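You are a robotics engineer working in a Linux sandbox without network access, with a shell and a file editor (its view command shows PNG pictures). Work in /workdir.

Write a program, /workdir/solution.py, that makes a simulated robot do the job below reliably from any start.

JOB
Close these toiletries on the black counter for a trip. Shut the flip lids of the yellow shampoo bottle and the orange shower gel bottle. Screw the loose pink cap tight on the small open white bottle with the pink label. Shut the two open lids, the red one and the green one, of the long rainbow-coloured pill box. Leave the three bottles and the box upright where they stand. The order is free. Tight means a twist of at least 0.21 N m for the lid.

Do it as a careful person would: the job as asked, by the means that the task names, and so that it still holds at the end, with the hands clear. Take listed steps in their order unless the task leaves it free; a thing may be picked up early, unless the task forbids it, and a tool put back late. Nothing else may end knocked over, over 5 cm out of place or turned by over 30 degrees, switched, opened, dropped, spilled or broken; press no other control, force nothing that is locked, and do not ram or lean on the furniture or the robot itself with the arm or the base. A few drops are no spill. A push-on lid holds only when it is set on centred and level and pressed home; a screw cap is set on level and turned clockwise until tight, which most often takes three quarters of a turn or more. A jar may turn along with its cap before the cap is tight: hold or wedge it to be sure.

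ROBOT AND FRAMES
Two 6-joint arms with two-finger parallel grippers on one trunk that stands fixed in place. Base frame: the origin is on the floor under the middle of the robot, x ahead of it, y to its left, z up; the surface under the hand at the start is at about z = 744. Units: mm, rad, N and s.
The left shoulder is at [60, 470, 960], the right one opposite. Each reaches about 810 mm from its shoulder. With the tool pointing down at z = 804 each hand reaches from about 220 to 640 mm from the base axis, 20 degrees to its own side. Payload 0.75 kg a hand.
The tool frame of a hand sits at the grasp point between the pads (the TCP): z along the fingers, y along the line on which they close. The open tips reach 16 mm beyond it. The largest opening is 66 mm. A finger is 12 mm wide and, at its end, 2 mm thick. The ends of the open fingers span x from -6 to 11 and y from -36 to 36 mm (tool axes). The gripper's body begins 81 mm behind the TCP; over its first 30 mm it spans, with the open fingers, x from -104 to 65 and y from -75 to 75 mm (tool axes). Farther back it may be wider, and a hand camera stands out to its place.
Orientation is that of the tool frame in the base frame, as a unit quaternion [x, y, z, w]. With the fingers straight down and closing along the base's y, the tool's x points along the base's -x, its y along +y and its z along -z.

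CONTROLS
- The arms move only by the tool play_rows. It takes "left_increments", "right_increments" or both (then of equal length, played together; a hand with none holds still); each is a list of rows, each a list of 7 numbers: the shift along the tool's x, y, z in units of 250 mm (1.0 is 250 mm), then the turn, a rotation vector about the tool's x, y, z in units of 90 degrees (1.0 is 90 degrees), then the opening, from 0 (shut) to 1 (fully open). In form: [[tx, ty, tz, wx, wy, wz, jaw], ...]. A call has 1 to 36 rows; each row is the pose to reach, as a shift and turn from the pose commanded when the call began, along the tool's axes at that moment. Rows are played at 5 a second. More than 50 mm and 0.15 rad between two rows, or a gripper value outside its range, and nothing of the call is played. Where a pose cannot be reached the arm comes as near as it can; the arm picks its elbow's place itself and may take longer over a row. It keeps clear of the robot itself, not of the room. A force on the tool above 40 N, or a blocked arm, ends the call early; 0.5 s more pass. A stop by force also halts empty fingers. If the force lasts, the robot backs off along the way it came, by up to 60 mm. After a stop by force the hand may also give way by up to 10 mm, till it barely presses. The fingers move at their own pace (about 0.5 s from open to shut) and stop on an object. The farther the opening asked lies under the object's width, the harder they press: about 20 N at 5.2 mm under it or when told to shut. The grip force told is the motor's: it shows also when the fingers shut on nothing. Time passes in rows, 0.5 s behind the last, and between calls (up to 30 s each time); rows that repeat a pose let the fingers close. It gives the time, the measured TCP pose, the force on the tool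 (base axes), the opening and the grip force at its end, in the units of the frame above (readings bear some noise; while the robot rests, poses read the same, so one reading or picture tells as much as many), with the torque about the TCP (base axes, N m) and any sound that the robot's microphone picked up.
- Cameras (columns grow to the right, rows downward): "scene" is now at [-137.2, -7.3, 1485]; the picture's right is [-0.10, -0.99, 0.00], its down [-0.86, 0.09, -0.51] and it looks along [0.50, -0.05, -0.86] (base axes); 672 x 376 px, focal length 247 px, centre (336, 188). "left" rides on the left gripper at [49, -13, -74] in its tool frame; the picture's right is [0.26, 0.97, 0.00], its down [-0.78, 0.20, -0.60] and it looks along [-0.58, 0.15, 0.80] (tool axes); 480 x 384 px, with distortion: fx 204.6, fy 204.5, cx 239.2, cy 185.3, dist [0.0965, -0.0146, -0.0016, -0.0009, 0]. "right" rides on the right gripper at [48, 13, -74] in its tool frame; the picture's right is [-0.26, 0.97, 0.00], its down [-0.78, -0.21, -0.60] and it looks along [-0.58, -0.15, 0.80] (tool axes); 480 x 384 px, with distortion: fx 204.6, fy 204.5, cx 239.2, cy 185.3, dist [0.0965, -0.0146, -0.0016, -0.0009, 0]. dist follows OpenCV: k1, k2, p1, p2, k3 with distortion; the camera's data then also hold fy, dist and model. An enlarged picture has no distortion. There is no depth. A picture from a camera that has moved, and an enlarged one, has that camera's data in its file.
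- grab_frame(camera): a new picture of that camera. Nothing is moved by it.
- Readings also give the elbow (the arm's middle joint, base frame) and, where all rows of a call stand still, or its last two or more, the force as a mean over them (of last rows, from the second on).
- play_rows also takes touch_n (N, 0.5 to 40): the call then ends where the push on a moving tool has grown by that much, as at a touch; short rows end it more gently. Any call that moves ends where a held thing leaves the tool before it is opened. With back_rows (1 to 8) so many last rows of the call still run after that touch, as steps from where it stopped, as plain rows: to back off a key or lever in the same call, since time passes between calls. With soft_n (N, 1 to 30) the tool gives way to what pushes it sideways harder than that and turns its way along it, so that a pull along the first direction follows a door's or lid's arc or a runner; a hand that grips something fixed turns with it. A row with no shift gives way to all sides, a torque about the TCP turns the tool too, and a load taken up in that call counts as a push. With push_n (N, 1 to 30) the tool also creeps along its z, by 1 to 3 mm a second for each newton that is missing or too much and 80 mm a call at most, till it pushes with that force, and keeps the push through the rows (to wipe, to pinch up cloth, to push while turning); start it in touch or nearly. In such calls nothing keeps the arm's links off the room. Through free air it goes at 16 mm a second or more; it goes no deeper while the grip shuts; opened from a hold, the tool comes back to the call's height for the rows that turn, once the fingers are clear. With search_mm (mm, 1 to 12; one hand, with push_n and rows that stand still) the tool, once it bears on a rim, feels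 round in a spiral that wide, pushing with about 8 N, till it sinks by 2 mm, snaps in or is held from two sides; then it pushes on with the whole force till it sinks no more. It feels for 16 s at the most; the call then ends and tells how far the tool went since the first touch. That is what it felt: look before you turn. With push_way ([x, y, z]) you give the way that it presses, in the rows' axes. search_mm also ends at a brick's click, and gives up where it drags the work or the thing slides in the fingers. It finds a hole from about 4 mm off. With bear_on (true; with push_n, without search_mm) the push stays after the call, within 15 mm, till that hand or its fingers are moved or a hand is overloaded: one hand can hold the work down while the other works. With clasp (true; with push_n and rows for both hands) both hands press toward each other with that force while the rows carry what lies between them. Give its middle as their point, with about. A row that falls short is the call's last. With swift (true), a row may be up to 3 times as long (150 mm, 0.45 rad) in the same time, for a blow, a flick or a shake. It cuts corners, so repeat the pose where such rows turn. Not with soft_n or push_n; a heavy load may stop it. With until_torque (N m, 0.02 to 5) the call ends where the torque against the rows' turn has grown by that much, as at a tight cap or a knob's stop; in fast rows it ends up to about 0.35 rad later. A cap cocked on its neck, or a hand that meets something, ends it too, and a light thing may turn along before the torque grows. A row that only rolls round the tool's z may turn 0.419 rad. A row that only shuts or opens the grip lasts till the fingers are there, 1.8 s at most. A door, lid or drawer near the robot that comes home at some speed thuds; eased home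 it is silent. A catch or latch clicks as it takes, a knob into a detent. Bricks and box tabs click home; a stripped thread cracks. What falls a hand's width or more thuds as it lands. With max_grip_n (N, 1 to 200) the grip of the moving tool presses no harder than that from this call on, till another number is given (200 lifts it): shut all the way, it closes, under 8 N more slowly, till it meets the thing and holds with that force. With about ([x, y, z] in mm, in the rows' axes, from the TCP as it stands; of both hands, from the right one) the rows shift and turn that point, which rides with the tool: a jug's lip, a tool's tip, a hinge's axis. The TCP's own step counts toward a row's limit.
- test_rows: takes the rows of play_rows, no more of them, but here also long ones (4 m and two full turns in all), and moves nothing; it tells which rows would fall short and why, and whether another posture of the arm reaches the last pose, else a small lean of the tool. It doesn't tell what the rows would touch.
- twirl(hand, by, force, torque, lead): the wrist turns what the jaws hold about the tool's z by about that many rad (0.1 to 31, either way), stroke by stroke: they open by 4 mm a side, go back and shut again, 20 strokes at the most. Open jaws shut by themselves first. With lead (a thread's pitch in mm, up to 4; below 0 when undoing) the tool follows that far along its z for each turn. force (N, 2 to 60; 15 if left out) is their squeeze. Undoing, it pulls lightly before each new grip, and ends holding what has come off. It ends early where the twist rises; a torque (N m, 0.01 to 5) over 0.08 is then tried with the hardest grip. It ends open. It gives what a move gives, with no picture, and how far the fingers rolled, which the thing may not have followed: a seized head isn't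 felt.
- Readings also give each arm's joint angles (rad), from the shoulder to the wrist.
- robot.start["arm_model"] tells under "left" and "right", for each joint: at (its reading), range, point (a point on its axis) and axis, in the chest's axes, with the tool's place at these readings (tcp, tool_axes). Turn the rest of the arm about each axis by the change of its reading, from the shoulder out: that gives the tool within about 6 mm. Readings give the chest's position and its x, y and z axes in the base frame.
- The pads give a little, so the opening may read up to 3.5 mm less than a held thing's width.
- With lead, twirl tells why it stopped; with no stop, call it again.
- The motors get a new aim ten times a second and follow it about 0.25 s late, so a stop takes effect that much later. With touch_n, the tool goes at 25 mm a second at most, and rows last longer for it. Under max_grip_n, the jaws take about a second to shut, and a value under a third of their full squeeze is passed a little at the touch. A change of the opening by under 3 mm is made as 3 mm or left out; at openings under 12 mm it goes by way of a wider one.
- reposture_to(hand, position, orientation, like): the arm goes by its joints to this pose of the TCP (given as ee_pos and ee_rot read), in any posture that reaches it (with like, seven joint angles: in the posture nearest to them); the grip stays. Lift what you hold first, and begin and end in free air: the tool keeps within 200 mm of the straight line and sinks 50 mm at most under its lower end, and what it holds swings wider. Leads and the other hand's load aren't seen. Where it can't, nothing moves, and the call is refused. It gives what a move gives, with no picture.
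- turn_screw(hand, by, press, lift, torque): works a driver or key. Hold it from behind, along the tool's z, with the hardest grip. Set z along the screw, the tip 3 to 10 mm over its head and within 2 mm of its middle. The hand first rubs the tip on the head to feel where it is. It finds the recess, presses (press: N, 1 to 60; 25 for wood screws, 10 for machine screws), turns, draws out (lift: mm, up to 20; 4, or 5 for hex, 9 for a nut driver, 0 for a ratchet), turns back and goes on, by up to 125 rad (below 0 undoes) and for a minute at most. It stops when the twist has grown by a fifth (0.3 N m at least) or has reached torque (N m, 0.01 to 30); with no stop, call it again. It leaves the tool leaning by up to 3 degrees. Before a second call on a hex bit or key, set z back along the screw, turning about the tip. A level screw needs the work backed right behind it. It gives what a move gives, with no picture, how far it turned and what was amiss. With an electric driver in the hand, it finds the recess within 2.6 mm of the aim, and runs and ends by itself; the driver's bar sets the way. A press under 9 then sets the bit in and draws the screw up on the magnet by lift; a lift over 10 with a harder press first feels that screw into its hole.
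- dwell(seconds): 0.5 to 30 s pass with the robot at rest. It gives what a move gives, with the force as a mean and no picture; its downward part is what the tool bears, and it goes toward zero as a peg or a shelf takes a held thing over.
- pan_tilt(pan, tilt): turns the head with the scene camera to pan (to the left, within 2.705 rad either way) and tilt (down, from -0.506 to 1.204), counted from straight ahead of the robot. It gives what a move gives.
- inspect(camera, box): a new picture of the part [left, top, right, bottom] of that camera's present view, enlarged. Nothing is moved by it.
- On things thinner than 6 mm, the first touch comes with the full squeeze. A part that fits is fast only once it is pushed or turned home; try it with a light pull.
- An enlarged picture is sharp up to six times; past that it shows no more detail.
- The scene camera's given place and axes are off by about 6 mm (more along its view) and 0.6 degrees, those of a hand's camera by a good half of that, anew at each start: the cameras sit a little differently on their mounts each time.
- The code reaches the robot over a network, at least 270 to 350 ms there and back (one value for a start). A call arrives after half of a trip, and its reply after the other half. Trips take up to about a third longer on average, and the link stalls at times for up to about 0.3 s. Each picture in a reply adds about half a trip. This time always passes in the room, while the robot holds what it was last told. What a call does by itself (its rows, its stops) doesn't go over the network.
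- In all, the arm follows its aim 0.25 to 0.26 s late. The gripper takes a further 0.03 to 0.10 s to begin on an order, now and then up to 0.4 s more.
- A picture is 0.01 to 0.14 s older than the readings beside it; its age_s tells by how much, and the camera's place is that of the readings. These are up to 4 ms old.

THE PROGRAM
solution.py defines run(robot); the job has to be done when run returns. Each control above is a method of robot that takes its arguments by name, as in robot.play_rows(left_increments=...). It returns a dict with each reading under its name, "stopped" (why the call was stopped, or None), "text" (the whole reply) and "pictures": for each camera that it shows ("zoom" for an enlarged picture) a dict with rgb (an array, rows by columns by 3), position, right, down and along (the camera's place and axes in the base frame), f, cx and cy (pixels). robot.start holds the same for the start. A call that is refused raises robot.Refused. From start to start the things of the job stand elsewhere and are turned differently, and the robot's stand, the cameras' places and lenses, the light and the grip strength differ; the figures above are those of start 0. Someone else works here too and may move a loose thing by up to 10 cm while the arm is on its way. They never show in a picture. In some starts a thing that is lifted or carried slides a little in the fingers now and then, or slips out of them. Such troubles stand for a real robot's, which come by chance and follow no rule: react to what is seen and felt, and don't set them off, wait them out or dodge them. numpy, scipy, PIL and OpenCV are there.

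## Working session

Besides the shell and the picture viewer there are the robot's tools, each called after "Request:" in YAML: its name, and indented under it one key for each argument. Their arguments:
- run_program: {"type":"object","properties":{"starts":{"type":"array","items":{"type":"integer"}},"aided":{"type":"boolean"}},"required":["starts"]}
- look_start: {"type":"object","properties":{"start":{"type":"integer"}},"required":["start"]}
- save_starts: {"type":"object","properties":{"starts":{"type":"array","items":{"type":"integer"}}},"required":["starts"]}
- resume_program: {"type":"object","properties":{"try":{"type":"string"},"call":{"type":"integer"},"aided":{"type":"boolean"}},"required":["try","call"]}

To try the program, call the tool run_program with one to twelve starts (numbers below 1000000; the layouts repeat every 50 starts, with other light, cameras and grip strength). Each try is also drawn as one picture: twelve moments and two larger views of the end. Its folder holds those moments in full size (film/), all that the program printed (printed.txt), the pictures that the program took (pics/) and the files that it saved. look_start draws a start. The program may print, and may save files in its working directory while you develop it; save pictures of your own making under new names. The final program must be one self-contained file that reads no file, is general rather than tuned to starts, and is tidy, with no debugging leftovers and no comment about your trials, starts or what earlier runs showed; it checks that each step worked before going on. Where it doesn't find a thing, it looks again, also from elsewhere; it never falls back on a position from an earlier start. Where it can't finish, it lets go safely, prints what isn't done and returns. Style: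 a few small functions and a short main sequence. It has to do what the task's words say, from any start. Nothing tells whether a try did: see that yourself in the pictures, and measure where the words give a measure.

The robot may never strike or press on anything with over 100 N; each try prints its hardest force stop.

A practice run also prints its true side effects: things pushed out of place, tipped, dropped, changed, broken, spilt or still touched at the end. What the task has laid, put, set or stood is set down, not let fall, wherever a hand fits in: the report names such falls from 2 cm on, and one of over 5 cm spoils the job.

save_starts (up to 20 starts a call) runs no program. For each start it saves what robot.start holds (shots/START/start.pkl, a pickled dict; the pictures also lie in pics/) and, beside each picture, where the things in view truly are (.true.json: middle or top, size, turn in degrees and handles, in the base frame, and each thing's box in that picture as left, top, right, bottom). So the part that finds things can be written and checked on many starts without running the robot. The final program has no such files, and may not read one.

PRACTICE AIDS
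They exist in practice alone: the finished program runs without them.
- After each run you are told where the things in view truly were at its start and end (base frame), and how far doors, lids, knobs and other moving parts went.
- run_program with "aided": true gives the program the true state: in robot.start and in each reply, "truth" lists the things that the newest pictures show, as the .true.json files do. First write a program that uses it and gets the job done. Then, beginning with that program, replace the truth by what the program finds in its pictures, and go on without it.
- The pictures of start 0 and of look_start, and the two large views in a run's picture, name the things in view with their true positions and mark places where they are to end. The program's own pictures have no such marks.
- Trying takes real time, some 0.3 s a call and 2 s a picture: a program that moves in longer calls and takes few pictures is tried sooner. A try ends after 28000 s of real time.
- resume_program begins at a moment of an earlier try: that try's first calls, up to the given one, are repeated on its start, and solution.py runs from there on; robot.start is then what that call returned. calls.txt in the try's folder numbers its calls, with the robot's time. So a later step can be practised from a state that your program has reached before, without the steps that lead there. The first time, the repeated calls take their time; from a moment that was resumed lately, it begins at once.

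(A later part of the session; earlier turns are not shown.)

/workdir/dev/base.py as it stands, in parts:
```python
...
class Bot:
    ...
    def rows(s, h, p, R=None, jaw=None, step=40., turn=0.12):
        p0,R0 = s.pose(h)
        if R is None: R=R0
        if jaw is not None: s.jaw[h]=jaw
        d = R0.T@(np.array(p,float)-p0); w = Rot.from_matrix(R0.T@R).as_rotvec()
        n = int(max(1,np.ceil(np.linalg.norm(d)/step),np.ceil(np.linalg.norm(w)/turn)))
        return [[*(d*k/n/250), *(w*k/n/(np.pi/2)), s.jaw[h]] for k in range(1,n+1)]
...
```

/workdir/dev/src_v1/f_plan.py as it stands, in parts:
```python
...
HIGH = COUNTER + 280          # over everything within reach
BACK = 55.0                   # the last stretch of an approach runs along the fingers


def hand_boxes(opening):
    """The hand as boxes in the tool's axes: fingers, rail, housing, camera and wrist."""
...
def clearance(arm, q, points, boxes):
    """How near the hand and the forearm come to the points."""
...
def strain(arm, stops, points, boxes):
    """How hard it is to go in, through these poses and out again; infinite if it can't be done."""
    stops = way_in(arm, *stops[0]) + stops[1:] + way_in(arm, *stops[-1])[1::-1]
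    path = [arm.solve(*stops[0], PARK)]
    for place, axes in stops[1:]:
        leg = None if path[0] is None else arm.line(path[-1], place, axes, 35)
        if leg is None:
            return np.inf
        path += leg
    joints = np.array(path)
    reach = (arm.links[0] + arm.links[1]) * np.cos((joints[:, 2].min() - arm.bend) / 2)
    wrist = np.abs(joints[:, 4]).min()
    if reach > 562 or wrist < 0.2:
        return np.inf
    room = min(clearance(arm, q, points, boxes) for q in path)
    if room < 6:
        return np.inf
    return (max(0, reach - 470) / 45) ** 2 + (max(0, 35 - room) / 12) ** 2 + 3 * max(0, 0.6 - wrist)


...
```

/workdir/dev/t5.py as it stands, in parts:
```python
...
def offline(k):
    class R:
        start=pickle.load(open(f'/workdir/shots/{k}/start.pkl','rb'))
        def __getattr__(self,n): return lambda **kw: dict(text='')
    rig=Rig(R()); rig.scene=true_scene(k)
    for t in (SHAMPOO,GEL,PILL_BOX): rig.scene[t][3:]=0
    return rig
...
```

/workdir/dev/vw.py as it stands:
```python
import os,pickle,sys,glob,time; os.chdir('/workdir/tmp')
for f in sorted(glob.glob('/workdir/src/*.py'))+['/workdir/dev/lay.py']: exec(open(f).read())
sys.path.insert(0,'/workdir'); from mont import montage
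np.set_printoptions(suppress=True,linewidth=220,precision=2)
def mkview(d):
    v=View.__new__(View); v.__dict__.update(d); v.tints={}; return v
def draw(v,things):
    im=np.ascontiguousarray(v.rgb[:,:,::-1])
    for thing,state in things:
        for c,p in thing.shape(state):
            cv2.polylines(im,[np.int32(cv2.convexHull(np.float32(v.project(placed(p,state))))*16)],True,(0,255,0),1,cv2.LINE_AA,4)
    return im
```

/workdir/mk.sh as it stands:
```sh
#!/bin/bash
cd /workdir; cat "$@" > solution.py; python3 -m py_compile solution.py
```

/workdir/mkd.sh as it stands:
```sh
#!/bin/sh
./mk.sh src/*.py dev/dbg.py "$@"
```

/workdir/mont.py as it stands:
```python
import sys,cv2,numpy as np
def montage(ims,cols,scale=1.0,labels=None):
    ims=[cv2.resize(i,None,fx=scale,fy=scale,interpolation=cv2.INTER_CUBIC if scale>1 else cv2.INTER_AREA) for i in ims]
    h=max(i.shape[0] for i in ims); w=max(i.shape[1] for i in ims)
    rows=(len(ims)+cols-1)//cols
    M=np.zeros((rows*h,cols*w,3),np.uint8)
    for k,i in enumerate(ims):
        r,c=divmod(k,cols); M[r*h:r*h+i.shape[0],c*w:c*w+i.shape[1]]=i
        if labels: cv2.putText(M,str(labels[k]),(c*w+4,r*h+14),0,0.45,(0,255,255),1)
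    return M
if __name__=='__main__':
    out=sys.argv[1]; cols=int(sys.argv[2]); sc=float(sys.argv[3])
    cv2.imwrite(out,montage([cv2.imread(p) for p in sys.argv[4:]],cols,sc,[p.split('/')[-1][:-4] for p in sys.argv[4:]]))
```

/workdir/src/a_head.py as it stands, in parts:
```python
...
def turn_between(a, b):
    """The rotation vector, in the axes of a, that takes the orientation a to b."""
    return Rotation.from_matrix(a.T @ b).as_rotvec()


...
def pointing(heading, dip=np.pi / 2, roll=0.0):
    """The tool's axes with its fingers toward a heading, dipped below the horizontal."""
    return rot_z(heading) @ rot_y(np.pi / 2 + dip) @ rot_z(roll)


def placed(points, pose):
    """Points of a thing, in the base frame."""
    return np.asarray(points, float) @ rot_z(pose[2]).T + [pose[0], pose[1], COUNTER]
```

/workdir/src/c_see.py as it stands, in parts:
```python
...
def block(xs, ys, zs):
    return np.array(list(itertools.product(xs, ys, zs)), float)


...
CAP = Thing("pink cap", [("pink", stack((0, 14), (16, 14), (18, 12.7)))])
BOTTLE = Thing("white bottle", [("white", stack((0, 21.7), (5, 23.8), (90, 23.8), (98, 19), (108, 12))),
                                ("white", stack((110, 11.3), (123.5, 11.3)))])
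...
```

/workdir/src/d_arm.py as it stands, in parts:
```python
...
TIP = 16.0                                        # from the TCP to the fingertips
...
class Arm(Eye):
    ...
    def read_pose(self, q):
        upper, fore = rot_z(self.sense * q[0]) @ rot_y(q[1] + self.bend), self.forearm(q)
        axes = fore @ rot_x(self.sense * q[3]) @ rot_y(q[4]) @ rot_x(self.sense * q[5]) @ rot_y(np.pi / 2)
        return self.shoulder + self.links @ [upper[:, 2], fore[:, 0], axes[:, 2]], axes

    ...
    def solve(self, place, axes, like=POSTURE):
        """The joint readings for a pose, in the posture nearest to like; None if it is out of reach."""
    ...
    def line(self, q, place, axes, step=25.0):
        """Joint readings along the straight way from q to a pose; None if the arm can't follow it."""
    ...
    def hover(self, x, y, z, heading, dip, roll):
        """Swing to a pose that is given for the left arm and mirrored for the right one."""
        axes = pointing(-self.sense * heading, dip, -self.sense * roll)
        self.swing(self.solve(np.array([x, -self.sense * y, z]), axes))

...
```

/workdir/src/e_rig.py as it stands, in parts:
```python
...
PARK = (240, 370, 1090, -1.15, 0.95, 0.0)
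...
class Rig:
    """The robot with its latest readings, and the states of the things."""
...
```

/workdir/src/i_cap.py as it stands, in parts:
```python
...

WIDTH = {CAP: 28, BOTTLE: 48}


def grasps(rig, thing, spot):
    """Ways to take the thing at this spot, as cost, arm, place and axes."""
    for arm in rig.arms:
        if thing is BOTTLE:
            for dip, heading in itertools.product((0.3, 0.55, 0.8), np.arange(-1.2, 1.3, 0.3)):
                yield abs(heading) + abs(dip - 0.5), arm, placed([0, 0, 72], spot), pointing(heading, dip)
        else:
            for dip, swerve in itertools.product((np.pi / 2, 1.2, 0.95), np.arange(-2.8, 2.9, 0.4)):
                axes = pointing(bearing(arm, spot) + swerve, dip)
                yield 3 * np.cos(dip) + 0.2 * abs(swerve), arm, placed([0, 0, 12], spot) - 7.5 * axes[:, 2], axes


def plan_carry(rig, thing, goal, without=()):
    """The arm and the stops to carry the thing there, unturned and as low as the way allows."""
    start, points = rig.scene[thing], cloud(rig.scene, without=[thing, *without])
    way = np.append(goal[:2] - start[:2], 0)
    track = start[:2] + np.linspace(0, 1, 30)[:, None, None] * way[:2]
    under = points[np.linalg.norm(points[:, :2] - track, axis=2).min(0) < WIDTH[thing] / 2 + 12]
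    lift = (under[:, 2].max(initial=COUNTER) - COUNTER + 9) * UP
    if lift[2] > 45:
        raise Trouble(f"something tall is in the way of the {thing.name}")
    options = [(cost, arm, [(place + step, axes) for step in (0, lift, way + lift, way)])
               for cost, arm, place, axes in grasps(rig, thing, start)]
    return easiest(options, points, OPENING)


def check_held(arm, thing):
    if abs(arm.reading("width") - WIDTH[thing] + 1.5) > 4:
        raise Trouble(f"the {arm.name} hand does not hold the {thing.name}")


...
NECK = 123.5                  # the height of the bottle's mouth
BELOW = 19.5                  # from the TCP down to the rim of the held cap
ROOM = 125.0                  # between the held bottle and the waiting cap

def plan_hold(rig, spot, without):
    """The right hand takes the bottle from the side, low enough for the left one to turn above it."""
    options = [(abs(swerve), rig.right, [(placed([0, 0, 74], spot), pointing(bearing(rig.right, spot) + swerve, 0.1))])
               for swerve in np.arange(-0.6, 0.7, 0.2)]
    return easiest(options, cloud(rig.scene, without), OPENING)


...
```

Request:
run_program:
  starts: [16]
  aided: true

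```text
start 16: the program crashed; ended at 247 s after 160 calls; force stops 1, the hardest at 55 N; side effects: none; picture: runs/013_start16/film.png
truly, at the start (base frame, mm): junior shampoo bottle flip lid middle [410.0, 290.0, 958.0], turned to 50.0 degrees (shut 0.0, open 150.0); shower gel bottle flip lid middle [390.0, -170.0, 938.0], turned to 50.0 degrees (shut 0.0, open 150.0); polish remover bottle middle [381.0, 71.0, 810.0], turned -174.0 degrees; flip middle [240.0, -227.0, 789.0], turned to 80.0 degrees (shut 0.0, open 125.0); flip middle [253.0, -150.0, 789.0], turned to 80.0 degrees (shut 0.0, open 125.0); shower gel bottle middle [380.0, -170.0, 832.0], turned -90.0 degrees; flip middle [277.0, -128.0, 768.0], turned to -0.0 degrees (shut 0.0, open 125.0); flip middle [267.0, -179.0, 768.0], turned to -0.0 degrees (shut 0.0, open 125.0); flip middle [281.0, -102.0, 768.0], turned to -0.0 degrees (shut 0.0, open 125.0); flip middle [263.0, -204.0, 768.0], turned to -0.0 degrees (shut 0.0, open 125.0); flip middle [286.0, -76.0, 768.0], turned to -0.0 degrees (shut 0.0, open 125.0); lid middle [290.0, 90.0, 753.0], turned -90.0 degrees; pill box middle [271.0, -153.0, 755.0], turned 80.0 degrees; junior shampoo bottle middle [400.0, 290.0, 841.0], turned -90.0 degrees; sponge middle [530.0, -140.0, 760.0]; scrubbing brush middle [577.0, -250.0, 786.0], turned 5.0 degrees
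truly, at the end (base frame, mm): junior shampoo bottle flip lid middle [410.0, 290.0, 958.0], turned to 50.0 degrees (shut 0.0, open 150.0); shower gel bottle flip lid middle [390.0, -170.0, 938.0], turned to 50.0 degrees (shut 0.0, open 150.0); polish remover bottle middle [311.0, 98.0, 810.0], turned -172.0 degrees; flip middle [253.0, -150.0, 789.0], turned to 80.0 degrees (shut 0.0, open 125.0); flip middle [286.0, -76.0, 768.0], turned to -0.0 degrees (shut 0.0, open 125.0); lid middle [273.0, 222.0, 753.0], turned -92.0 degrees; flip middle [281.0, -102.0, 768.0], turned to -0.0 degrees (shut 0.0, open 125.0); flip middle [277.0, -128.0, 768.0], turned to -0.0 degrees (shut 0.0, open 125.0); pill box middle [271.0, -153.0, 755.0], turned 80.0 degrees; junior shampoo bottle middle [400.0, 290.0, 841.0], turned -90.0 degrees; flip middle [267.0, -179.0, 768.0], turned to -0.0 degrees (shut 0.0, open 125.0); shower gel bottle middle [380.0, -170.0, 832.0], turned -90.0 degrees; tumbler middle [540.0, 60.0, 790.0], turned -90.0 degrees; flip middle [263.0, -204.0, 768.0], turned to -0.0 degrees (shut 0.0, open 125.0); toothbrush middle [570.0, -40.0, 752.0], turned -10.0 degrees; funnel middle [550.0, 220.0, 783.0], turned 70.0 degrees
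truly, parts that move: junior shampoo bottle flip lid turns from 0 (shut) to 150 (open) degrees: 50 at the start, 50 to 50 on the way, 50 at the end; shower gel bottle flip lid turns from 0 (shut) to 150 (open) degrees: 50 at the start, 50 to 50 on the way, 50 at the end; flip turns from 0 (shut) to 125 (open) degrees: 80 at the start, 80 to 80 on the way, 80 at the end; flip turns from 0 (shut) to 125 (open) degrees: 80 at the start, 80 to 80 on the way, 80 at the end; flip turns from 0 (shut) to 125 (open) degrees: -0 at the start, -0 to -0 on the way, -0 at the end; flip turns from 0 (shut) to 125 (open) degrees: -0 at the start, -0 to -0 on the way, -0 at the end; flip turns from 0 (shut) to 125 (open) degrees: -0 at the start, -0 to -0 on the way, -0 at the end; flip turns from 0 (shut) to 125 (open) degrees: -0 at the start, -0 to -0 on the way, -0 at the end
Traceback (most recent call last):
  File "solution.py", line 990, in run
    take(rig,holder,BOTTLE,hold); log('holder says',holder.pose()[0],'bottle',rig.scene[BOTTLE])
    ~~~~^^^^^^^^^^^^^^^^^^^^^^^^
  File "solution.py", line 829, in take
    check_held(arm, thing)
    ~~~~~~~~~~^^^^^^^^^^^^
  File "solution.py", line 819, in check_held
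    raise Trouble(f"the {arm.name} hand does not hold the {thing.name}")
<run_path>.Trouble: the right hand does not hold the white bottle
```

```bash
cd /workdir && grep -v "plan\|repos" runs/013_start16/log.txt | cut -c1-260 | tail -62
```

```text
    062 sight shower gel bottle [ 378.5 -169.5] [-360   50] [0.73, 0.38, 0.56]
    068 sight pill box [ 270.7 -152.7] [170  80  80] [0.84, 0.67, 0.61]
    074 sight white bottle [378.1  71.6]  [0.46, 0.36, 0.51]
    080 sight pink cap [288.4  90.1]  [0.69, 0.57, 0.26]
work [310.7 100.    0. ] [270.7 220.    0. ]
    083 sight pink cap [288.4  90.2]  [0.69, 0.54, 0.23]
    086 confirm pink cap [287.1  90.1]  [0.41, 0.68]
#87 148.1 play_11 l [269.1  79.  813.7] err [ 1.1  1.1 -0.5] 0.6 tilt 21.7 F [-4.9 14.2  4. ] Mz 0.13 w 66.0   
   learn left tcp shift [ 0.7 -1.7  0.1] rms 0.28 0.7s
    092 confirm pink cap [287.3  89.9]  [0.01, 0.45, 0.45]
#93 155.0 play_5 l [281.2  84.1 774.7] err [-0.2 -2.   0.5] 0.5 tilt 21.1 F [ 0.9 -5.5  5.2] Mz 0.18 w 66.0   
#94 156.2 play_1 l [284.4  87.4 762.3] err [-0.7 -1.  -0.7] 0.2 tilt 21.1 F [-0.1 -5.1  4.8] Mz 0.19 w 66.0   
#95 157.2 play_1 l [284.   88.7 761.5] err [-1.1  0.3 -1.5] 0.2 tilt 21.1 F [ 2.5 -9.5 -7.9] Mz -0.02 w 66.0   
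#96 158.3 play_1 l [287.8  89.2 763.9] err [2.7 0.7 0.9] 0.5 tilt 21.6 F [  5.8 -15.7  -8.1] Mz 0.05 w 66.0   
#97 159.4 play_1 l [283.3  89.1 763.3] err [-1.8  0.7  0.3] 0.4 tilt 21.2 F [  4.6 -12.2  -8.5] Mz -0.07 w 66.0   
#98 160.5 play_1 l [285.2  89.4 763.6] err [0.1 1.  0.6] 0.3 tilt 21.0 F [ 1.8 -6.7 -5.8] Mz 0.21 w 66.0   
#99 161.6 play_1 l [286.9  87.8 764.3] err [ 1.9 -0.7  1.3] 0.4 tilt 21.2 F [-3.6  9.4  4.4] Mz 0.21 w 66.0   
#100 162.7 play_1 l [284.4  86.4 763.5] err [-0.6 -2.   0.5] 0.4 tilt 21.3 F [-4.2 13.4  3.6] Mz -0.2 w 66.0   
#101 163.8 play_1 l [284.3  89.7 762.4] err [-0.7  1.3 -0.6] 0.4 tilt 21.1 F [ 0.1 -3.9  2.7] Mz -0.11 w 66.0   
#102 165.5 play_2 l [284.   89.7 762.3]  tilt 21.0 F [ 2.3 -6.2  3.8] Mz 0.04 w 26.2   
#103 169.4 play_15 l [270.  216.9 776.6] err [ 1.6 -1.7  4.6] 0.5 tilt 21.3 F [  4.5 -12.1  -7.5] Mz 0.23 w 26.2   
#104 170.5 play_1 l [268.5 220.8 770.7] err [ 0.1  2.3 -1.3] 0.4 tilt 21.5 F [ 1.6 -4.6  5.8] Mz 0.1 w 26.2   
#105 171.5 play_1 l [268.6 217.4 771.1] err [ 0.2 -1.2 -0.8] 0.4 tilt 21.0 F [-2.1  3.  -9.1] Mz -0.11 w 26.2   
#106 173.2 play_4 l [268.4 220.1 762. ] err [-0.   1.6 -0. ] 0.4 tilt 21.5 F [ 2.4 -3.7  8.5] Mz 0.14 w 26.2   
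#107 174.5 play_2 l [263.8 227.6 762.5]  tilt 22.1 F [-3.6  4.7  2.7] Mz 0.22 w 55.8   stopped in row 1 (left hand): the force on the tool passed its limit at 55 N (the readings are from after the stop); the commanded pose is now the measured one
#108 176.4 play_5 l [246.4 216.3 818.5] err [-0.9  1.3  5. ] 0.5 tilt 22.0 F [  0.3   2.9 -10.1] Mz -0.2 w 65.8   
#109 179.3 play_10 l [ 244.9  211.9 1064. ] err [-2.5 -3.1 -0.4] 0.1 tilt 22.0 F [ 0.1 -0.1 -8.5] Mz -0.11 w 65.8   
#111 183.9 play_2 l [ 241.   370.9 1087.2]  tilt 34.8 F [ 8.2 -0.8  7.2] Mz -0.09 w 65.8   
   TRUTH lid [290.0, 90.0, 753.0] -> [273.0, 222.0, 753.0] -92.0 
    114 sight pink cap [271.6 221.9]  [0.69, 0.44, 0.4]
    117 sight white bottle [378.9  71. ]  [0.5, 0.3, 0.55]
    120 confirm white bottle [379.1  71.3]  [0.5, 0.57]
#121 194.3 play_10 l [333.5  67.2 848.2] err [ 1.2 -4.1  3.4] 0.5 tilt 58.5 F [-0.2 -3.7  4.6] Mz 0.31 w 65.8   
   learn left tcp shift [-0.3 -0.3 -2.3] rms 0.35 0.6s
    126 confirm white bottle [379.   70.6]  [0.18, 0.29, 0.55]
#127 201.2 play_5 l [367.8  71.3 820.2] err [-1.   0.7 -2. ] 0.5 tilt 58.6 F [-6.  12.2  6.5] Mz 0.33 w 65.8   
#128 202.3 play_1 l [379.   69.7 815.5] err [-0.  -0.9 -0.5] 0.2 tilt 58.3 F [-6.2 13.5  5.5] Mz 0.22 w 65.8   
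#129 203.3 play_1 l [379.3  70.3 815.6] err [ 0.2 -0.3 -0.4] 0.2 tilt 58.6 F [  4.5 -13.2  -9.7] Mz -0.22 w 65.8   
#130 205.3 play_2 l [380.1  71.1 816.5]  tilt 58.6 F [  4.5 -13.1  -4.5] Mz 0.03 w 44.5   
#131 208.0 play_9 l [311.4 101.2 824.7] err [ 0.7  1.2 -0.3] 0.5 tilt 58.5 F [  4.2 -13.  -11.9] Mz -0.31 w 44.2   
#132 209.1 play_1 l [310.2 100.6 825.1] err [-0.5  0.6  0.1] 0.1 tilt 58.4 F [  2.4 -10.3  -9.8] Mz 0.32 w 44.2   
#133 210.8 play_4 l [310.9  98.1 816.2] err [ 0.2 -1.9  1.2] 0.2 tilt 58.5 F [-2.8 12.3  7.1] Mz 0.21 w 44.2   
#134 212.2 play_2 l [311.3  97.1 816.2]  tilt 58.7 F [-2.   7.2  5.9] Mz 0.24 w 66.0   
#135 214.1 play_5 l [275.2 102.6 843.2] err [10.9  5.2 -1.5] 1.6 tilt 59.2 F [ 14.8 -16.2 -14.2] Mz 0.04 w 66.0   
#136 217.1 play_11 l [ 252.3   94.8 1098.4] err [-12.   -2.6   2.9] 1.6 tilt 58.3 F [ 0.3  0.6 -9.8] Mz -0.33 w 66.0   
#138 221.6 play_2 l [ 241.5  370.8 1086.9]  tilt 34.8 F [ 8.7 -1.7  5.8] Mz 0.1 w 66.0   
   TRUTH polish remover bottle [381.0, 71.0, 810.0] -> [311.0, 98.0, 810.0] -172.0 
    141 sight white bottle [308.9  97.8]  [0.48, 0.35, 0.37]
    144 confirm white bottle [309.8  98.2]  [0.51, 0.27]
#145 231.3 play_11 r [270.4  63.7 850.2] err [ 0.4  3.1 26.7] 0.7 tilt 85.0 F [ -2.6 -11.6  10.3] Mz 0.21 w 66.0  right hand out of reach, approached as far as the arm can: row 11 (row 11: the arm would meet the robot's body; short by 23.0 mm and 0.0 rad) 
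   learn right not located
    150 confirm white bottle [309.8  98.2]  [0.48, 0.31, 0.17]
#151 236.8 play_6 r [272.9  66.2 849.6] err [-28.2 -23.8  30.4] 1.1 tilt 85.4 F [ -3.4 -12.2  10.8] Mz -0.02 w 66.0  right hand out of reach, approached as far as the arm can: row 1 (row 1: the arm would meet the robot's body; short by 7.0 mm and 0.0 rad) 
#152 237.9 play_3 r [272.9  66.2 849.6] err [-36.9 -32.   31.6] 1.1 tilt 85.4 F [ -2.3 -10.1   9.2] Mz -0.02 w 66.0  right hand out of reach, approached as far as the arm can: row 1 (row 1: the arm would meet the robot's body; short by 19.0 mm and 0.0 rad) 
#153 239.1 play_3 r [273.   66.7 850.2] err [-36.8 -31.5  32.2] 1.2 tilt 85.5 F [-4.4 -9.1  9. ] Mz -0.03 w 66.0  right hand out of reach, approached as far as the arm can: row 1 (row 1: the arm would meet the robot's body; short by 18.0 mm and 0.0 rad) 
#154 240.1 play_3 r [273.   66.7 850.2] err [-36.8 -31.5  32.2] 1.2 tilt 85.5 F [-2.5 -8.3  9.2] Mz 0.02 w 66.0  right hand out of reach, approached as far as the arm can: row 1 (row 1: the arm would meet the robot's body; short by 19.0 mm and 0.0 rad) 
#155 241.2 play_3 r [273.   66.5 849.1] err [-36.8 -31.7  31.1] 1.1 tilt 85.4 F [-2.2 -7.7  8.5] Mz -0.03 w 66.0  right hand out of reach, approached as far as the arm can: row 1 (row 1: the arm would meet the robot's body; short by 19.0 mm and 0.0 rad) 
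#156 242.2 play_3 r [273.1  67.1 849.7] err [-36.8 -31.1  31.7] 1.2 tilt 85.5 F [-3.  -6.2  8.6] Mz -0.03 w 66.0  right hand out of reach, approached as far as the arm can: row 1 (row 1: the arm would meet the robot's body; short by 20.0 mm and 0.0 rad) 
#157 243.3 play_3 r [274.1  66.7 849.7] err [-35.7 -31.6  31.7] 1.2 tilt 85.5 F [-2.8 -6.7  8.9] Mz -0.03 w 66.0  right hand out of reach, approached as far as the arm can: row 1 (row 1: the arm would meet the robot's body; short by 20.0 mm and 0.0 rad) 
#158 244.3 play_3 r [274.1  66.7 849.7] err [-35.7 -31.6  31.7] 1.2 tilt 85.5 F [-2.8 -6.   8.6] Mz -0.01 w 66.0  right hand out of reach, approached as far as the arm can: row 1 (row 1: the arm would meet the robot's body; short by 19.0 mm and 0.0 rad) 
#159 245.4 play_3 r [273.9  66.9 849.8] err [-35.9 -31.3  31.8] 1.2 tilt 85.5 F [-2.6 -7.   7.9] Mz -0.04 w 66.0  right hand out of reach, approached as far as the arm can: row 1 (row 1: the arm would meet the robot's body; short by 20.0 mm and 0.0 rad) 
#160 247.2 play_2 r [274.   67.1 849.3]  tilt 85.3 F [-0.4 -2.3  5.8] Mz 0.12 w 0.0   
```

```bash
cd /workdir && ls runs/013_start16/film; rm -f tmp/m.png; python3 mont.py tmp/m.png 2 0.8 $(ls runs/013_start16/film/*.png | tail -4)
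```

```text
00_0s.png
01_14s.png
02_33s.png
03_54s.png
04_75s.png
05_96s.png
06_109s.png
07_132s.png
08_156s.png
09_184s.png
10_217s.png
11_247s.png
```

View /workdir/tmp/m.png

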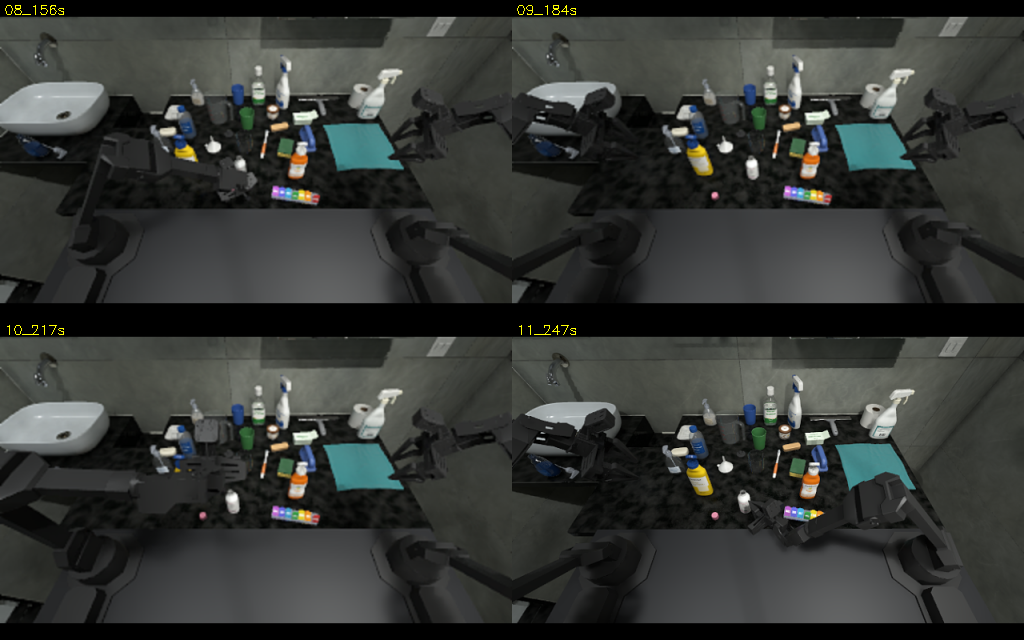

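```bash
cd /workdir && cat > dev/e9.py <<'EOF'
import re
def run(robot):
    rig=Rig(robot); out=[]
    for arm in rig.arms: arm.hover(*PARK)
    arm=rig.right; shown=0
    for dip,heading in ((0.1,0.8),(0.1,0.4),(0.1,1.2),(0.55,0.0),(0.55,0.6),(1.0,0.3),(1.57,0.8)):
        R=pointing(heading,dip); line=[]
        for wx in range(60,281,20):
            top=np.array([wx,-100,1060.])+200*R[:,2]
            start,facing=arm.read_pose(arm.aim); rows=[]
            zs=[top-[0,0,d] for d in range(0,280,8)]
            for p in zs: rows.append([*(p-start)@facing/250,*turn_between(facing,R)/(np.pi/2),1.0])
            r=robot.test_rows(right_increments=np.array(rows).tolist())
            if shown<1 and 'body' in r['text']: print(r['text'][-900:],list(r)); shown+=1
            m=re.search(r"row (\d+): the arm would meet",r['text'])
            line.append('%d:%s'%(wx,1060-8*(int(m.group(1))-1) if m else '-'))
        print(dip,heading,' '.join(line))
EOF
./mkd.sh dev/e9.py && echo ok
```

```text
ok
```

Request:
run_program:
  starts: [16]
  aided: true

```text
start 16: the program ran to its end; ended at 37 s after 88 calls; force stops 0; side effects: none; picture: runs/014_start16/film.png
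truly, at the start (base frame, mm): junior shampoo bottle flip lid middle [410.0, 290.0, 958.0], turned to 50.0 degrees (shut 0.0, open 150.0); shower gel bottle flip lid middle [390.0, -170.0, 938.0], turned to 50.0 degrees (shut 0.0, open 150.0); polish remover bottle middle [381.0, 71.0, 810.0], turned -174.0 degrees; flip middle [240.0, -227.0, 789.0], turned to 80.0 degrees (shut 0.0, open 125.0); flip middle [253.0, -150.0, 789.0], turned to 80.0 degrees (shut 0.0, open 125.0); shower gel bottle middle [380.0, -170.0, 832.0], turned -90.0 degrees; flip middle [277.0, -128.0, 768.0], turned to -0.0 degrees (shut 0.0, open 125.0); flip middle [267.0, -179.0, 768.0], turned to -0.0 degrees (shut 0.0, open 125.0); flip middle [281.0, -102.0, 768.0], turned to -0.0 degrees (shut 0.0, open 125.0); flip middle [263.0, -204.0, 768.0], turned to -0.0 degrees (shut 0.0, open 125.0); flip middle [286.0, -76.0, 768.0], turned to -0.0 degrees (shut 0.0, open 125.0); lid middle [290.0, 90.0, 753.0], turned -90.0 degrees; pill box middle [271.0, -153.0, 755.0], turned 80.0 degrees; junior shampoo bottle middle [400.0, 290.0, 841.0], turned -90.0 degrees; sponge middle [530.0, -140.0, 760.0]; scrubbing brush middle [577.0, -250.0, 786.0], turned 5.0 degrees
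truly, at the end (base frame, mm): junior shampoo bottle flip lid middle [410.0, 290.0, 958.0], turned to 50.0 degrees (shut 0.0, open 150.0); shower gel bottle flip lid middle [390.0, -170.0, 938.0], turned to 50.0 degrees (shut 0.0, open 150.0); polish remover bottle middle [381.0, 71.0, 810.0], turned -174.0 degrees; flip middle [240.0, -227.0, 789.0], turned to 80.0 degrees (shut 0.0, open 125.0); flip middle [253.0, -150.0, 789.0], turned to 80.0 degrees (shut 0.0, open 125.0); junior shampoo bottle middle [400.0, 290.0, 841.0], turned -90.0 degrees; spare pump head middle [522.0, 449.0, 895.0], slid to -0.0 (shut 0.0, open 11.0); shower gel bottle middle [380.0, -170.0, 832.0], turned -90.0 degrees; flip middle [263.0, -204.0, 768.0], turned to -0.0 degrees (shut 0.0, open 125.0); flip middle [267.0, -179.0, 768.0], turned to -0.0 degrees (shut 0.0, open 125.0); spare pump middle [530.0, 450.0, 813.0], turned -82.0 degrees; pill box middle [271.0, -153.0, 755.0], turned 80.0 degrees; flip middle [277.0, -128.0, 768.0], turned to -0.0 degrees (shut 0.0, open 125.0); flip middle [281.0, -102.0, 768.0], turned to -0.0 degrees (shut 0.0, open 125.0); clear spare bottle middle [530.0, 450.0, 805.0], turned -82.0 degrees; blue refill cap middle [640.0, 350.0, 910.0], turned -98.0 degrees
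truly, parts that move: junior shampoo bottle flip lid turns from 0 (shut) to 150 (open) degrees: 50 at the start, 50 to 50 on the way, 50 at the end; shower gel bottle flip lid turns from 0 (shut) to 150 (open) degrees: 50 at the start, 50 to 50 on the way, 50 at the end; flip turns from 0 (shut) to 125 (open) degrees: 80 at the start, 80 to 80 on the way, 80 at the end; flip turns from 0 (shut) to 125 (open) degrees: 80 at the start, 80 to 80 on the way, 80 at the end; flip turns from 0 (shut) to 125 (open) degrees: -0 at the start, -0 to -0 on the way, -0 at the end; flip turns from 0 (shut) to 125 (open) degrees: -0 at the start, -0 to -0 on the way, -0 at the end; flip turns from 0 (shut) to 125 (open) degrees: -0 at the start, -0 to -0 on the way, -0 at the end; flip turns from 0 (shut) to 125 (open) degrees: -0 at the start, -0 to -0 on the way, -0 at the end
right hand would fall short: row 21, 22, 23, 24, 25, 26, 27, 28, 29, 30, 31, 32, 33, 34, 35 (row 21: the arm would meet the robot's body; short by 10.0 mm and 0.0 rad; no clear posture reaches the last pose from here) ['stopped', 'text', 'right hand would fall short', 'truth', 'pictures']
0.1 0.8 60:900 80:900 100:900 120:868 140:868 160:860 180:844 200:- 220:- 240:- 260:- 280:-
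0.1 0.4 60:900 80:900 100:868 120:868 140:868 160:852 180:852 200:820 220:- 240:- 260:- 280:-
0.1 1.2 60:900 80:900 100:- 120:- 140:- 160:- 180:- 200:- 220:- 240:- 260:- 280:-
0.55 0.0 60:940 80:940 100:940 120:892 140:892 160:884 180:860 200:820 220:- 240:- 260:- 280:-
0.55 0.6 60:940 80:940 100:940 120:940 140:900 160:884 180:852 200:828 220:- 240:- 260:- 280:-
1.0 0.3 60:1012 80:1012 100:996 120:972 140:964 160:964 180:892 200:836 220:- 240:- 260:- 280:-
1.57 0.8 60:1044 80:1044 100:1044 120:1044 140:1044 160:1044 180:1044 200:1044 220:1012 240:- 260:- 280:-
```

```bash
cd /workdir && python3 - <<'EOF'
s=open('/workdir/dev/t5.py').read().split("if __name__")[0]; exec(s)
rig=offline(16); arm=rig.right; print(arm.range.T)
T={(0.1,0.8):"60:900 80:900 100:900 120:868 140:868 160:860 180:844",(0.1,0.4):"60:900 80:900 100:868 120:868 140:868 160:852 180:852 200:820",
(0.55,0.0):"60:940 80:940 100:940 120:892 140:892 160:884 180:860 200:820",(0.55,0.6):"60:940 80:940 100:940 120:940 140:900 160:884 180:852 200:828",
(1.0,0.3):"60:1012 80:1012 100:996 120:972 140:964 160:964 180:892 200:836",(1.57,0.8):"180:1044 200:1044 220:1012",(0.1,1.2):"100:860 140:840 200:838"}
for X,Z in((160,826),(170,832)):
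  deck=np.vstack([block(np.arange(X,0,-20),np.arange(-300,300,10),[Z]),block([X],np.arange(-300,300,10),np.arange(700,Z,20))])
  for (dip,h),t in T.items():
    R=pointing(h,dip); o=[]
    for it in t.split():
        wx,wz=map(int,it.split(':')); 
        c=[]
        for dz in (0,8,16):
            q=arm.solve(np.array([wx,-100,wz+dz])+200*R[:,2],R); c.append('x' if q is None else '%d'%clearance(arm,q,deck,hand_boxes(66)))
        o.append('%d:%s'%(wx,'/'.join(c)))
    print(X,dip,h,*o)
EOF
```

```text
[[-3.1 -1.8  0.  -3.1 -1.8 -3.1]
 [ 3.1  1.2  3.1  3.1  2.2  3.1]]
160 0.1 0.8 60:0/3/11 80:0/3/11 100:0/5/13 120:0/4/4 140:0/8/16 160:0/3/11 180:0/0/0
160 0.1 0.4 60:0/4/12 80:0/6/14 100:0/6/14 120:1/9/17 140:3/11/19 160:0/0/5 180:0/0/7 200:0/0/0
160 0.55 0.0 60:0/0/4 80:0/0/4 100:0/7/14 120:0/7/11 140:10/17/24 160:14/21/28 180:4/11/18 200:0/0/0
160 0.55 0.6 60:0/0/3 80:0/0/3 100:0/0/3 120:0/4/9 140:0/3/8 160:2/9/9 180:0/0/1 200:0/0/0
160 1.0 0.3 60:0/6/14 80:8/12/17 100:4/8/13 120:0/0/4 140:0/0/4 160:2/6/10 180:9/10/13 200:0/1/6
160 1.57 0.8 180:1/9/17 200:4/10/18 220:10/10/12
160 0.1 1.2 100:0/0/0 140:0/0/0 200:0/0/0
170 0.1 0.8 60:0/0/5 80:0/0/5 100:0/0/5 120:0/0/0 140:0/0/8 160:0/0/3 180:0/0/0
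170 0.1 0.4 60:0/0/5 80:0/0/7 100:0/0/6 120:0/2/9 140:0/4/12 160:0/0/0 180:0/0/0 200:0/0/0
170 0.55 0.0 60:0/0/4 80:0/0/4 100:0/0/4 120:0/0/1 140:0/7/14 160:4/10/17 180:0/0/7 200:0/0/0
170 0.55 0.6 60:0/0/0 80:0/0/0 100:0/0/0 120:0/0/0 140:0/0/0 160:0/0/1 180:0/0/0 200:0/0/0
170 1.0 0.3 60:0/0/8 80:0/0/8 100:0/0/4 120:0/0/0 140:0/0/0 160:0/0/0 180:0/1/5 200:0/0/0
170 1.57 0.8 180:0/3/11 200:0/3/11 220:1/1/2
170 0.1 1.2 100:0/0/0 140:0/0/0 200:0/0/0
```

```bash
cd /workdir && python3 - <<'EOF'
s=open('/workdir/src/f_plan.py').read()
s=s.replace('''BACK = 55.0                   # the last stretch of an approach runs along the fingers
''','''BACK = 50.0                   # the last stretch of an approach runs along the fingers
DECK = np.vstack([block((163, 130, 95), np.arange(-400, 401, 16), [829]),       # the robot's own body
                  block([163], np.arange(-400, 401, 16), (770, 800))])
''')
s=s.replace('''    room = min(clearance(arm, q, points, boxes) for q in path)
    if room < 6:
        return np.inf
''','''    room = min(min(clearance(arm, q, points, boxes), 4 * clearance(arm, q, DECK, boxes) - 10) for q in path)
    if room < 6:
        return np.inf
''')
open('/workdir/src/f_plan.py','w').write(s)
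s=open('/workdir/src/i_cap.py').read()
s=s.replace('''                yield 3 * np.cos(dip) + 0.2 * abs(swerve), arm, placed([0, 0, 12], spot) - 7.5 * axes[:, 2], axes
''','''                middle = placed([0, 0, BELOW - TIP + 6 * np.sin(dip) + 12 * np.cos(dip)], spot)
                yield 3 * np.cos(dip) + 0.2 * abs(swerve), arm, middle - 10 * axes[:, 2], axes
''')
s=s.replace('''BELOW = 19.5                  # from the TCP down to the rim of the held cap
''','')
s=s.replace('''WIDTH = {CAP: 28, BOTTLE: 48}
''','''WIDTH = {CAP: 26, BOTTLE: 44.5}       # as the gripper reads them
BELOW = 20.5                          # from the TCP down to the rim of a cap that is taken from above
''')
s=s.replace("WIDTH[thing] / 2 + 12","WIDTH[thing] / 2 + 14").replace("WIDTH[thing] + 1.5) > 4","WIDTH[thing]) > 3.5")
s=s.replace("np.arange(-0.6, 0.7, 0.2)]","np.arange(-0.6, 0.7, 0.15)]")
open('/workdir/src/i_cap.py','w').write(s)
EOF
OMP_NUM_THREADS=1 timeout 550 python3 dev/t5.py | cut -c1-200
```

```text
0 B [408. -47.] C [340.  90.] W [357. 120.] dL 458 dR 660 wait [317. 240.] l h-30 d90 s0.2 carry l h-17 d31 s1.0 lift 9 hold r h89 d5 s2.9 cap l h-26 d90 s2.4 6s
1 B [491.   8.] C [340.  40.] W [367. 120.] dL 465 dR 665 wait [327. 240.] l h-56 d90 s2.4 carry l h-17 d31 s0.7 lift 9 hold r h53 d5 s1.3 cap l h-117 d90 s2.6 4s
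2 B [408.  74.] C [290.  90.] W [330. 160.] dL 411 dR 685 wait [290. 280.] l h55 d68 s0.3 carry l h0 d31 s0.1 lift 9 hold r h92 d5 s6.1 cap l h-140 d90 s2.5 9s
3 B [480. 189.] C [340.  90.] W [313. 120.] dL 431 dR 641 wait [433. 160.] l h38 d54 s1.4 carry l h34 d31 s1.7 lift 25 hold r h66 d5 s4.6 cap l h-54 d90 s2.6 4s
4 B [496. -65.] C [390.  40.] W [423. 120.] dL 504 dR 692 wait [383. 240.] l h-52 d68 s1.3 carry l h-17 d17 s3.0 lift 9 hold r h58 d5 s1.9 cap l h-43 d90 s4.4 6s
5 B [469.  64.] C [390.  90.] W [364. 120.] dL 463 dR 663 wait [404. 240.] l h19 d54 s0.3 carry l h0 d31 s0.2 lift 9 hold r h79 d5 s0.5 cap l h-26 d90 s2.5 4s
6 B [513.  23.] C [340.  40.] W [354. 120.] dL 457 dR 659 wait [314. 240.] l h-56 d90 s1.1 carry l h-17 d31 s0.5 lift 9 hold r h80 d5 s0.4 cap l h-118 d90 s2.3 3s
7 B [423.  77.] C [390. 140.] W [390. 120.] dL 481 dR 676 wait [430. 240.] l h-22 d68 s4.1 carry l h0 d31 s0.1 lift 9 hold r h52 d5 s1.1 cap l h0 d90 s3.1 4s
8 B [262.  23.] C [290.  90.] W [262.  80.] dL 439 dR 585 wait [382. 120.] l h-150 d68 s4.0 carry r h51 d45 s1.4 lift 9 hold r h87 d5 s3.2 cap l h-62 d90 s2.3 5s
9 B [496.  69.] C [340.  90.] W [340. 120.] dL 448 dR 653 wait [460. 160.] l h15 d54 s2.2 carry l h0 d31 s0.2 lift 9 hold r h64 d5 s0.9 cap l h-51 d90 s3.5 3s
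10 B [509. 180.] C [340. 140.] W [333. 120.] dL 443 dR 650 wait [433. 200.] l h19 d54 s0.2 carry l h0 d31 s0.0 lift 25 hold r h65 d5 s1.4 cap l h-52 d90 s2.2 4s
11 B [481.  49.] C [340.  90.] W [400. 160.] dL 460 dR 715 wait [340. 280.] l h-168 d90 s1.7 carry l h0 d31 s0.2 lift 9 hold r h78 d5 s6.2 cap l h-134 d90 s2.4 12s
12 B [475. -17.] C [340.  90.] W [328. 140.] dL 425 dR 666 wait [448. 180.] l h38 d68 s0.8 carry l h-17 d31 s1.0 lift 9 hold r h66 d5 s5.4 cap l h40 d90 s4.3 6s
13 B [446. -43.] C [340.  90.] W [318. 120.] dL 434 dR 643 wait [438. 160.] l h38 d90 s0.4 carry l h-34 d31 s1.0 lift 9 hold r h66 d5 s1.7 cap l h-53 d90 s2.8 3s
14 B [406. -55.] C [340.  90.] W [332. 140.] dL 427 dR 667 wait [292. 260.] l h-99 d90 s0.4 carry l h-17 d31 s0.8 lift 9 hold r h91 d5 s5.6 cap l h-27 d90 s2.4 3s
15 B [448.  57.] C [290.  90.] W [347. 120.] dL 452 dR 656 wait [267. 220.] l h-58 d90 s0.3 carry l h0 d31 s0.2 lift 9 hold r h72 d5 s0.7 cap l h-96 d90 s2.3 2s
16 B [381.  71.] C [290.  90.] W [311. 100.] dL 447 dR 622 wait [271. 220.] l h32 d68 s0.5 carry l h0 d45 s0.2 lift 9 hold r h74 d5 s4.6 cap l h-32 d90 s2.3 4s
17 B [450. -75.] C [340.  90.] W [311. 100.] dL 447 dR 622 wait [431. 160.] l h-145 d90 s0.4 carry l h-68 d31 s1.8 lift 9 hold r h83 d5 s0.1 cap l h-55 d90 s2.6 3s
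18 B [485.  96.] C [390.  40.] W [337. 120.] dL 446 dR 651 wait [377. 240.] l h-6 d68 s1.3 carry l h0 d31 s0.2 lift 9 hold r h82 d5 s0.3 cap l h-51 d90 s2.2 3s
19 B [431. 109.] C [290.  40.] W [326. 120.] dL 439 dR 646 wait [246. 220.] l h-61 d90 s0.4 carry l h17 d45 s0.2 lift 9 hold r h82 d5 s0.2 cap l h-98 d90 s2.4 3s
```

```bash
cd /workdir && ./mkd.sh dev/e8.py && echo ok
```

```text
ok
```

Request:
run_program:
  starts: [16]
  aided: true

```text
start 16: the program crashed; ended at 219 s after 137 calls; force stops 0; side effects: none; picture: runs/015_start16/film.png
truly, at the start (base frame, mm): junior shampoo bottle flip lid middle [410.0, 290.0, 958.0], turned to 50.0 degrees (shut 0.0, open 150.0); shower gel bottle flip lid middle [390.0, -170.0, 938.0], turned to 50.0 degrees (shut 0.0, open 150.0); polish remover bottle middle [381.0, 71.0, 810.0], turned -174.0 degrees; flip middle [240.0, -227.0, 789.0], turned to 80.0 degrees (shut 0.0, open 125.0); flip middle [253.0, -150.0, 789.0], turned to 80.0 degrees (shut 0.0, open 125.0); shower gel bottle middle [380.0, -170.0, 832.0], turned -90.0 degrees; flip middle [277.0, -128.0, 768.0], turned to -0.0 degrees (shut 0.0, open 125.0); flip middle [267.0, -179.0, 768.0], turned to -0.0 degrees (shut 0.0, open 125.0); flip middle [281.0, -102.0, 768.0], turned to -0.0 degrees (shut 0.0, open 125.0); flip middle [263.0, -204.0, 768.0], turned to -0.0 degrees (shut 0.0, open 125.0); flip middle [286.0, -76.0, 768.0], turned to -0.0 degrees (shut 0.0, open 125.0); lid middle [290.0, 90.0, 753.0], turned -90.0 degrees; pill box middle [271.0, -153.0, 755.0], turned 80.0 degrees; junior shampoo bottle middle [400.0, 290.0, 841.0], turned -90.0 degrees; sponge middle [530.0, -140.0, 760.0]; scrubbing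 brush middle [577.0, -250.0, 786.0], turned 5.0 degrees
truly, at the end (base frame, mm): junior shampoo bottle flip lid middle [410.0, 290.0, 958.0], turned to 50.0 degrees (shut 0.0, open 150.0); shower gel bottle flip lid middle [390.0, -170.0, 938.0], turned to 50.0 degrees (shut 0.0, open 150.0); polish remover bottle middle [333.0, 120.0, 810.0], turned -174.0 degrees; flip middle [240.0, -227.0, 789.0], turned to 80.0 degrees (shut 0.0, open 125.0); flip middle [253.0, -150.0, 789.0], turned to 80.0 degrees (shut 0.0, open 125.0); junior shampoo bottle middle [400.0, 290.0, 841.0], turned -90.0 degrees; spare pump head middle [522.0, 449.0, 895.0], slid to -0.0 (shut 0.0, open 11.0); lid middle [270.0, 241.0, 753.0], turned -90.0 degrees; shower gel bottle middle [380.0, -170.0, 832.0], turned -90.0 degrees; flip middle [263.0, -204.0, 768.0], turned to -0.0 degrees (shut 0.0, open 125.0); flip middle [267.0, -179.0, 768.0], turned to -0.0 degrees (shut 0.0, open 125.0); spare pump middle [530.0, 450.0, 813.0], turned -82.0 degrees; pill box middle [271.0, -153.0, 755.0], turned 80.0 degrees; flip middle [277.0, -128.0, 768.0], turned to -0.0 degrees (shut 0.0, open 125.0); flip middle [281.0, -102.0, 768.0], turned to -0.0 degrees (shut 0.0, open 125.0); clear spare bottle middle [530.0, 450.0, 805.0], turned -82.0 degrees
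truly, parts that move: junior shampoo bottle flip lid turns from 0 (shut) to 150 (open) degrees: 50 at the start, 50 to 50 on the way, 50 at the end; shower gel bottle flip lid turns from 0 (shut) to 150 (open) degrees: 50 at the start, 50 to 50 on the way, 50 at the end; flip turns from 0 (shut) to 125 (open) degrees: 80 at the start, 80 to 80 on the way, 80 at the end; flip turns from 0 (shut) to 125 (open) degrees: 80 at the start, 80 to 80 on the way, 80 at the end; flip turns from 0 (shut) to 125 (open) degrees: -0 at the start, -0 to -0 on the way, -0 at the end; flip turns from 0 (shut) to 125 (open) degrees: -0 at the start, -0 to -0 on the way, -0 at the end; flip turns from 0 (shut) to 125 (open) degrees: -0 at the start, -0 to -0 on the way, -0 at the end; flip turns from 0 (shut) to 125 (open) degrees: -0 at the start, -0 to -0 on the way, -0 at the end
Traceback (most recent call last):
  File "solution.py", line 992, in run
    holder,hold=plan_hold(rig,spot,[BOTTLE]); arm,stops=plan_capping(rig,cap,spot)
                ~~~~~~~~~^^^^^^^^^^^^^^^^^^^
  File "solution.py", line 864, in plan_hold
    return easiest(options, cloud(rig.scene, without), OPENING)
  File "solution.py", line 979, in easiest
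    arm,stops=_easiest(options,points,opening)
              ~~~~~~~~^^^^^^^^^^^^^^^^^^^^^^^^
  File "solution.py", line 662, in easiest
    raise Trouble("no hand can get there")
<run_path>.Trouble: no hand can get there
```

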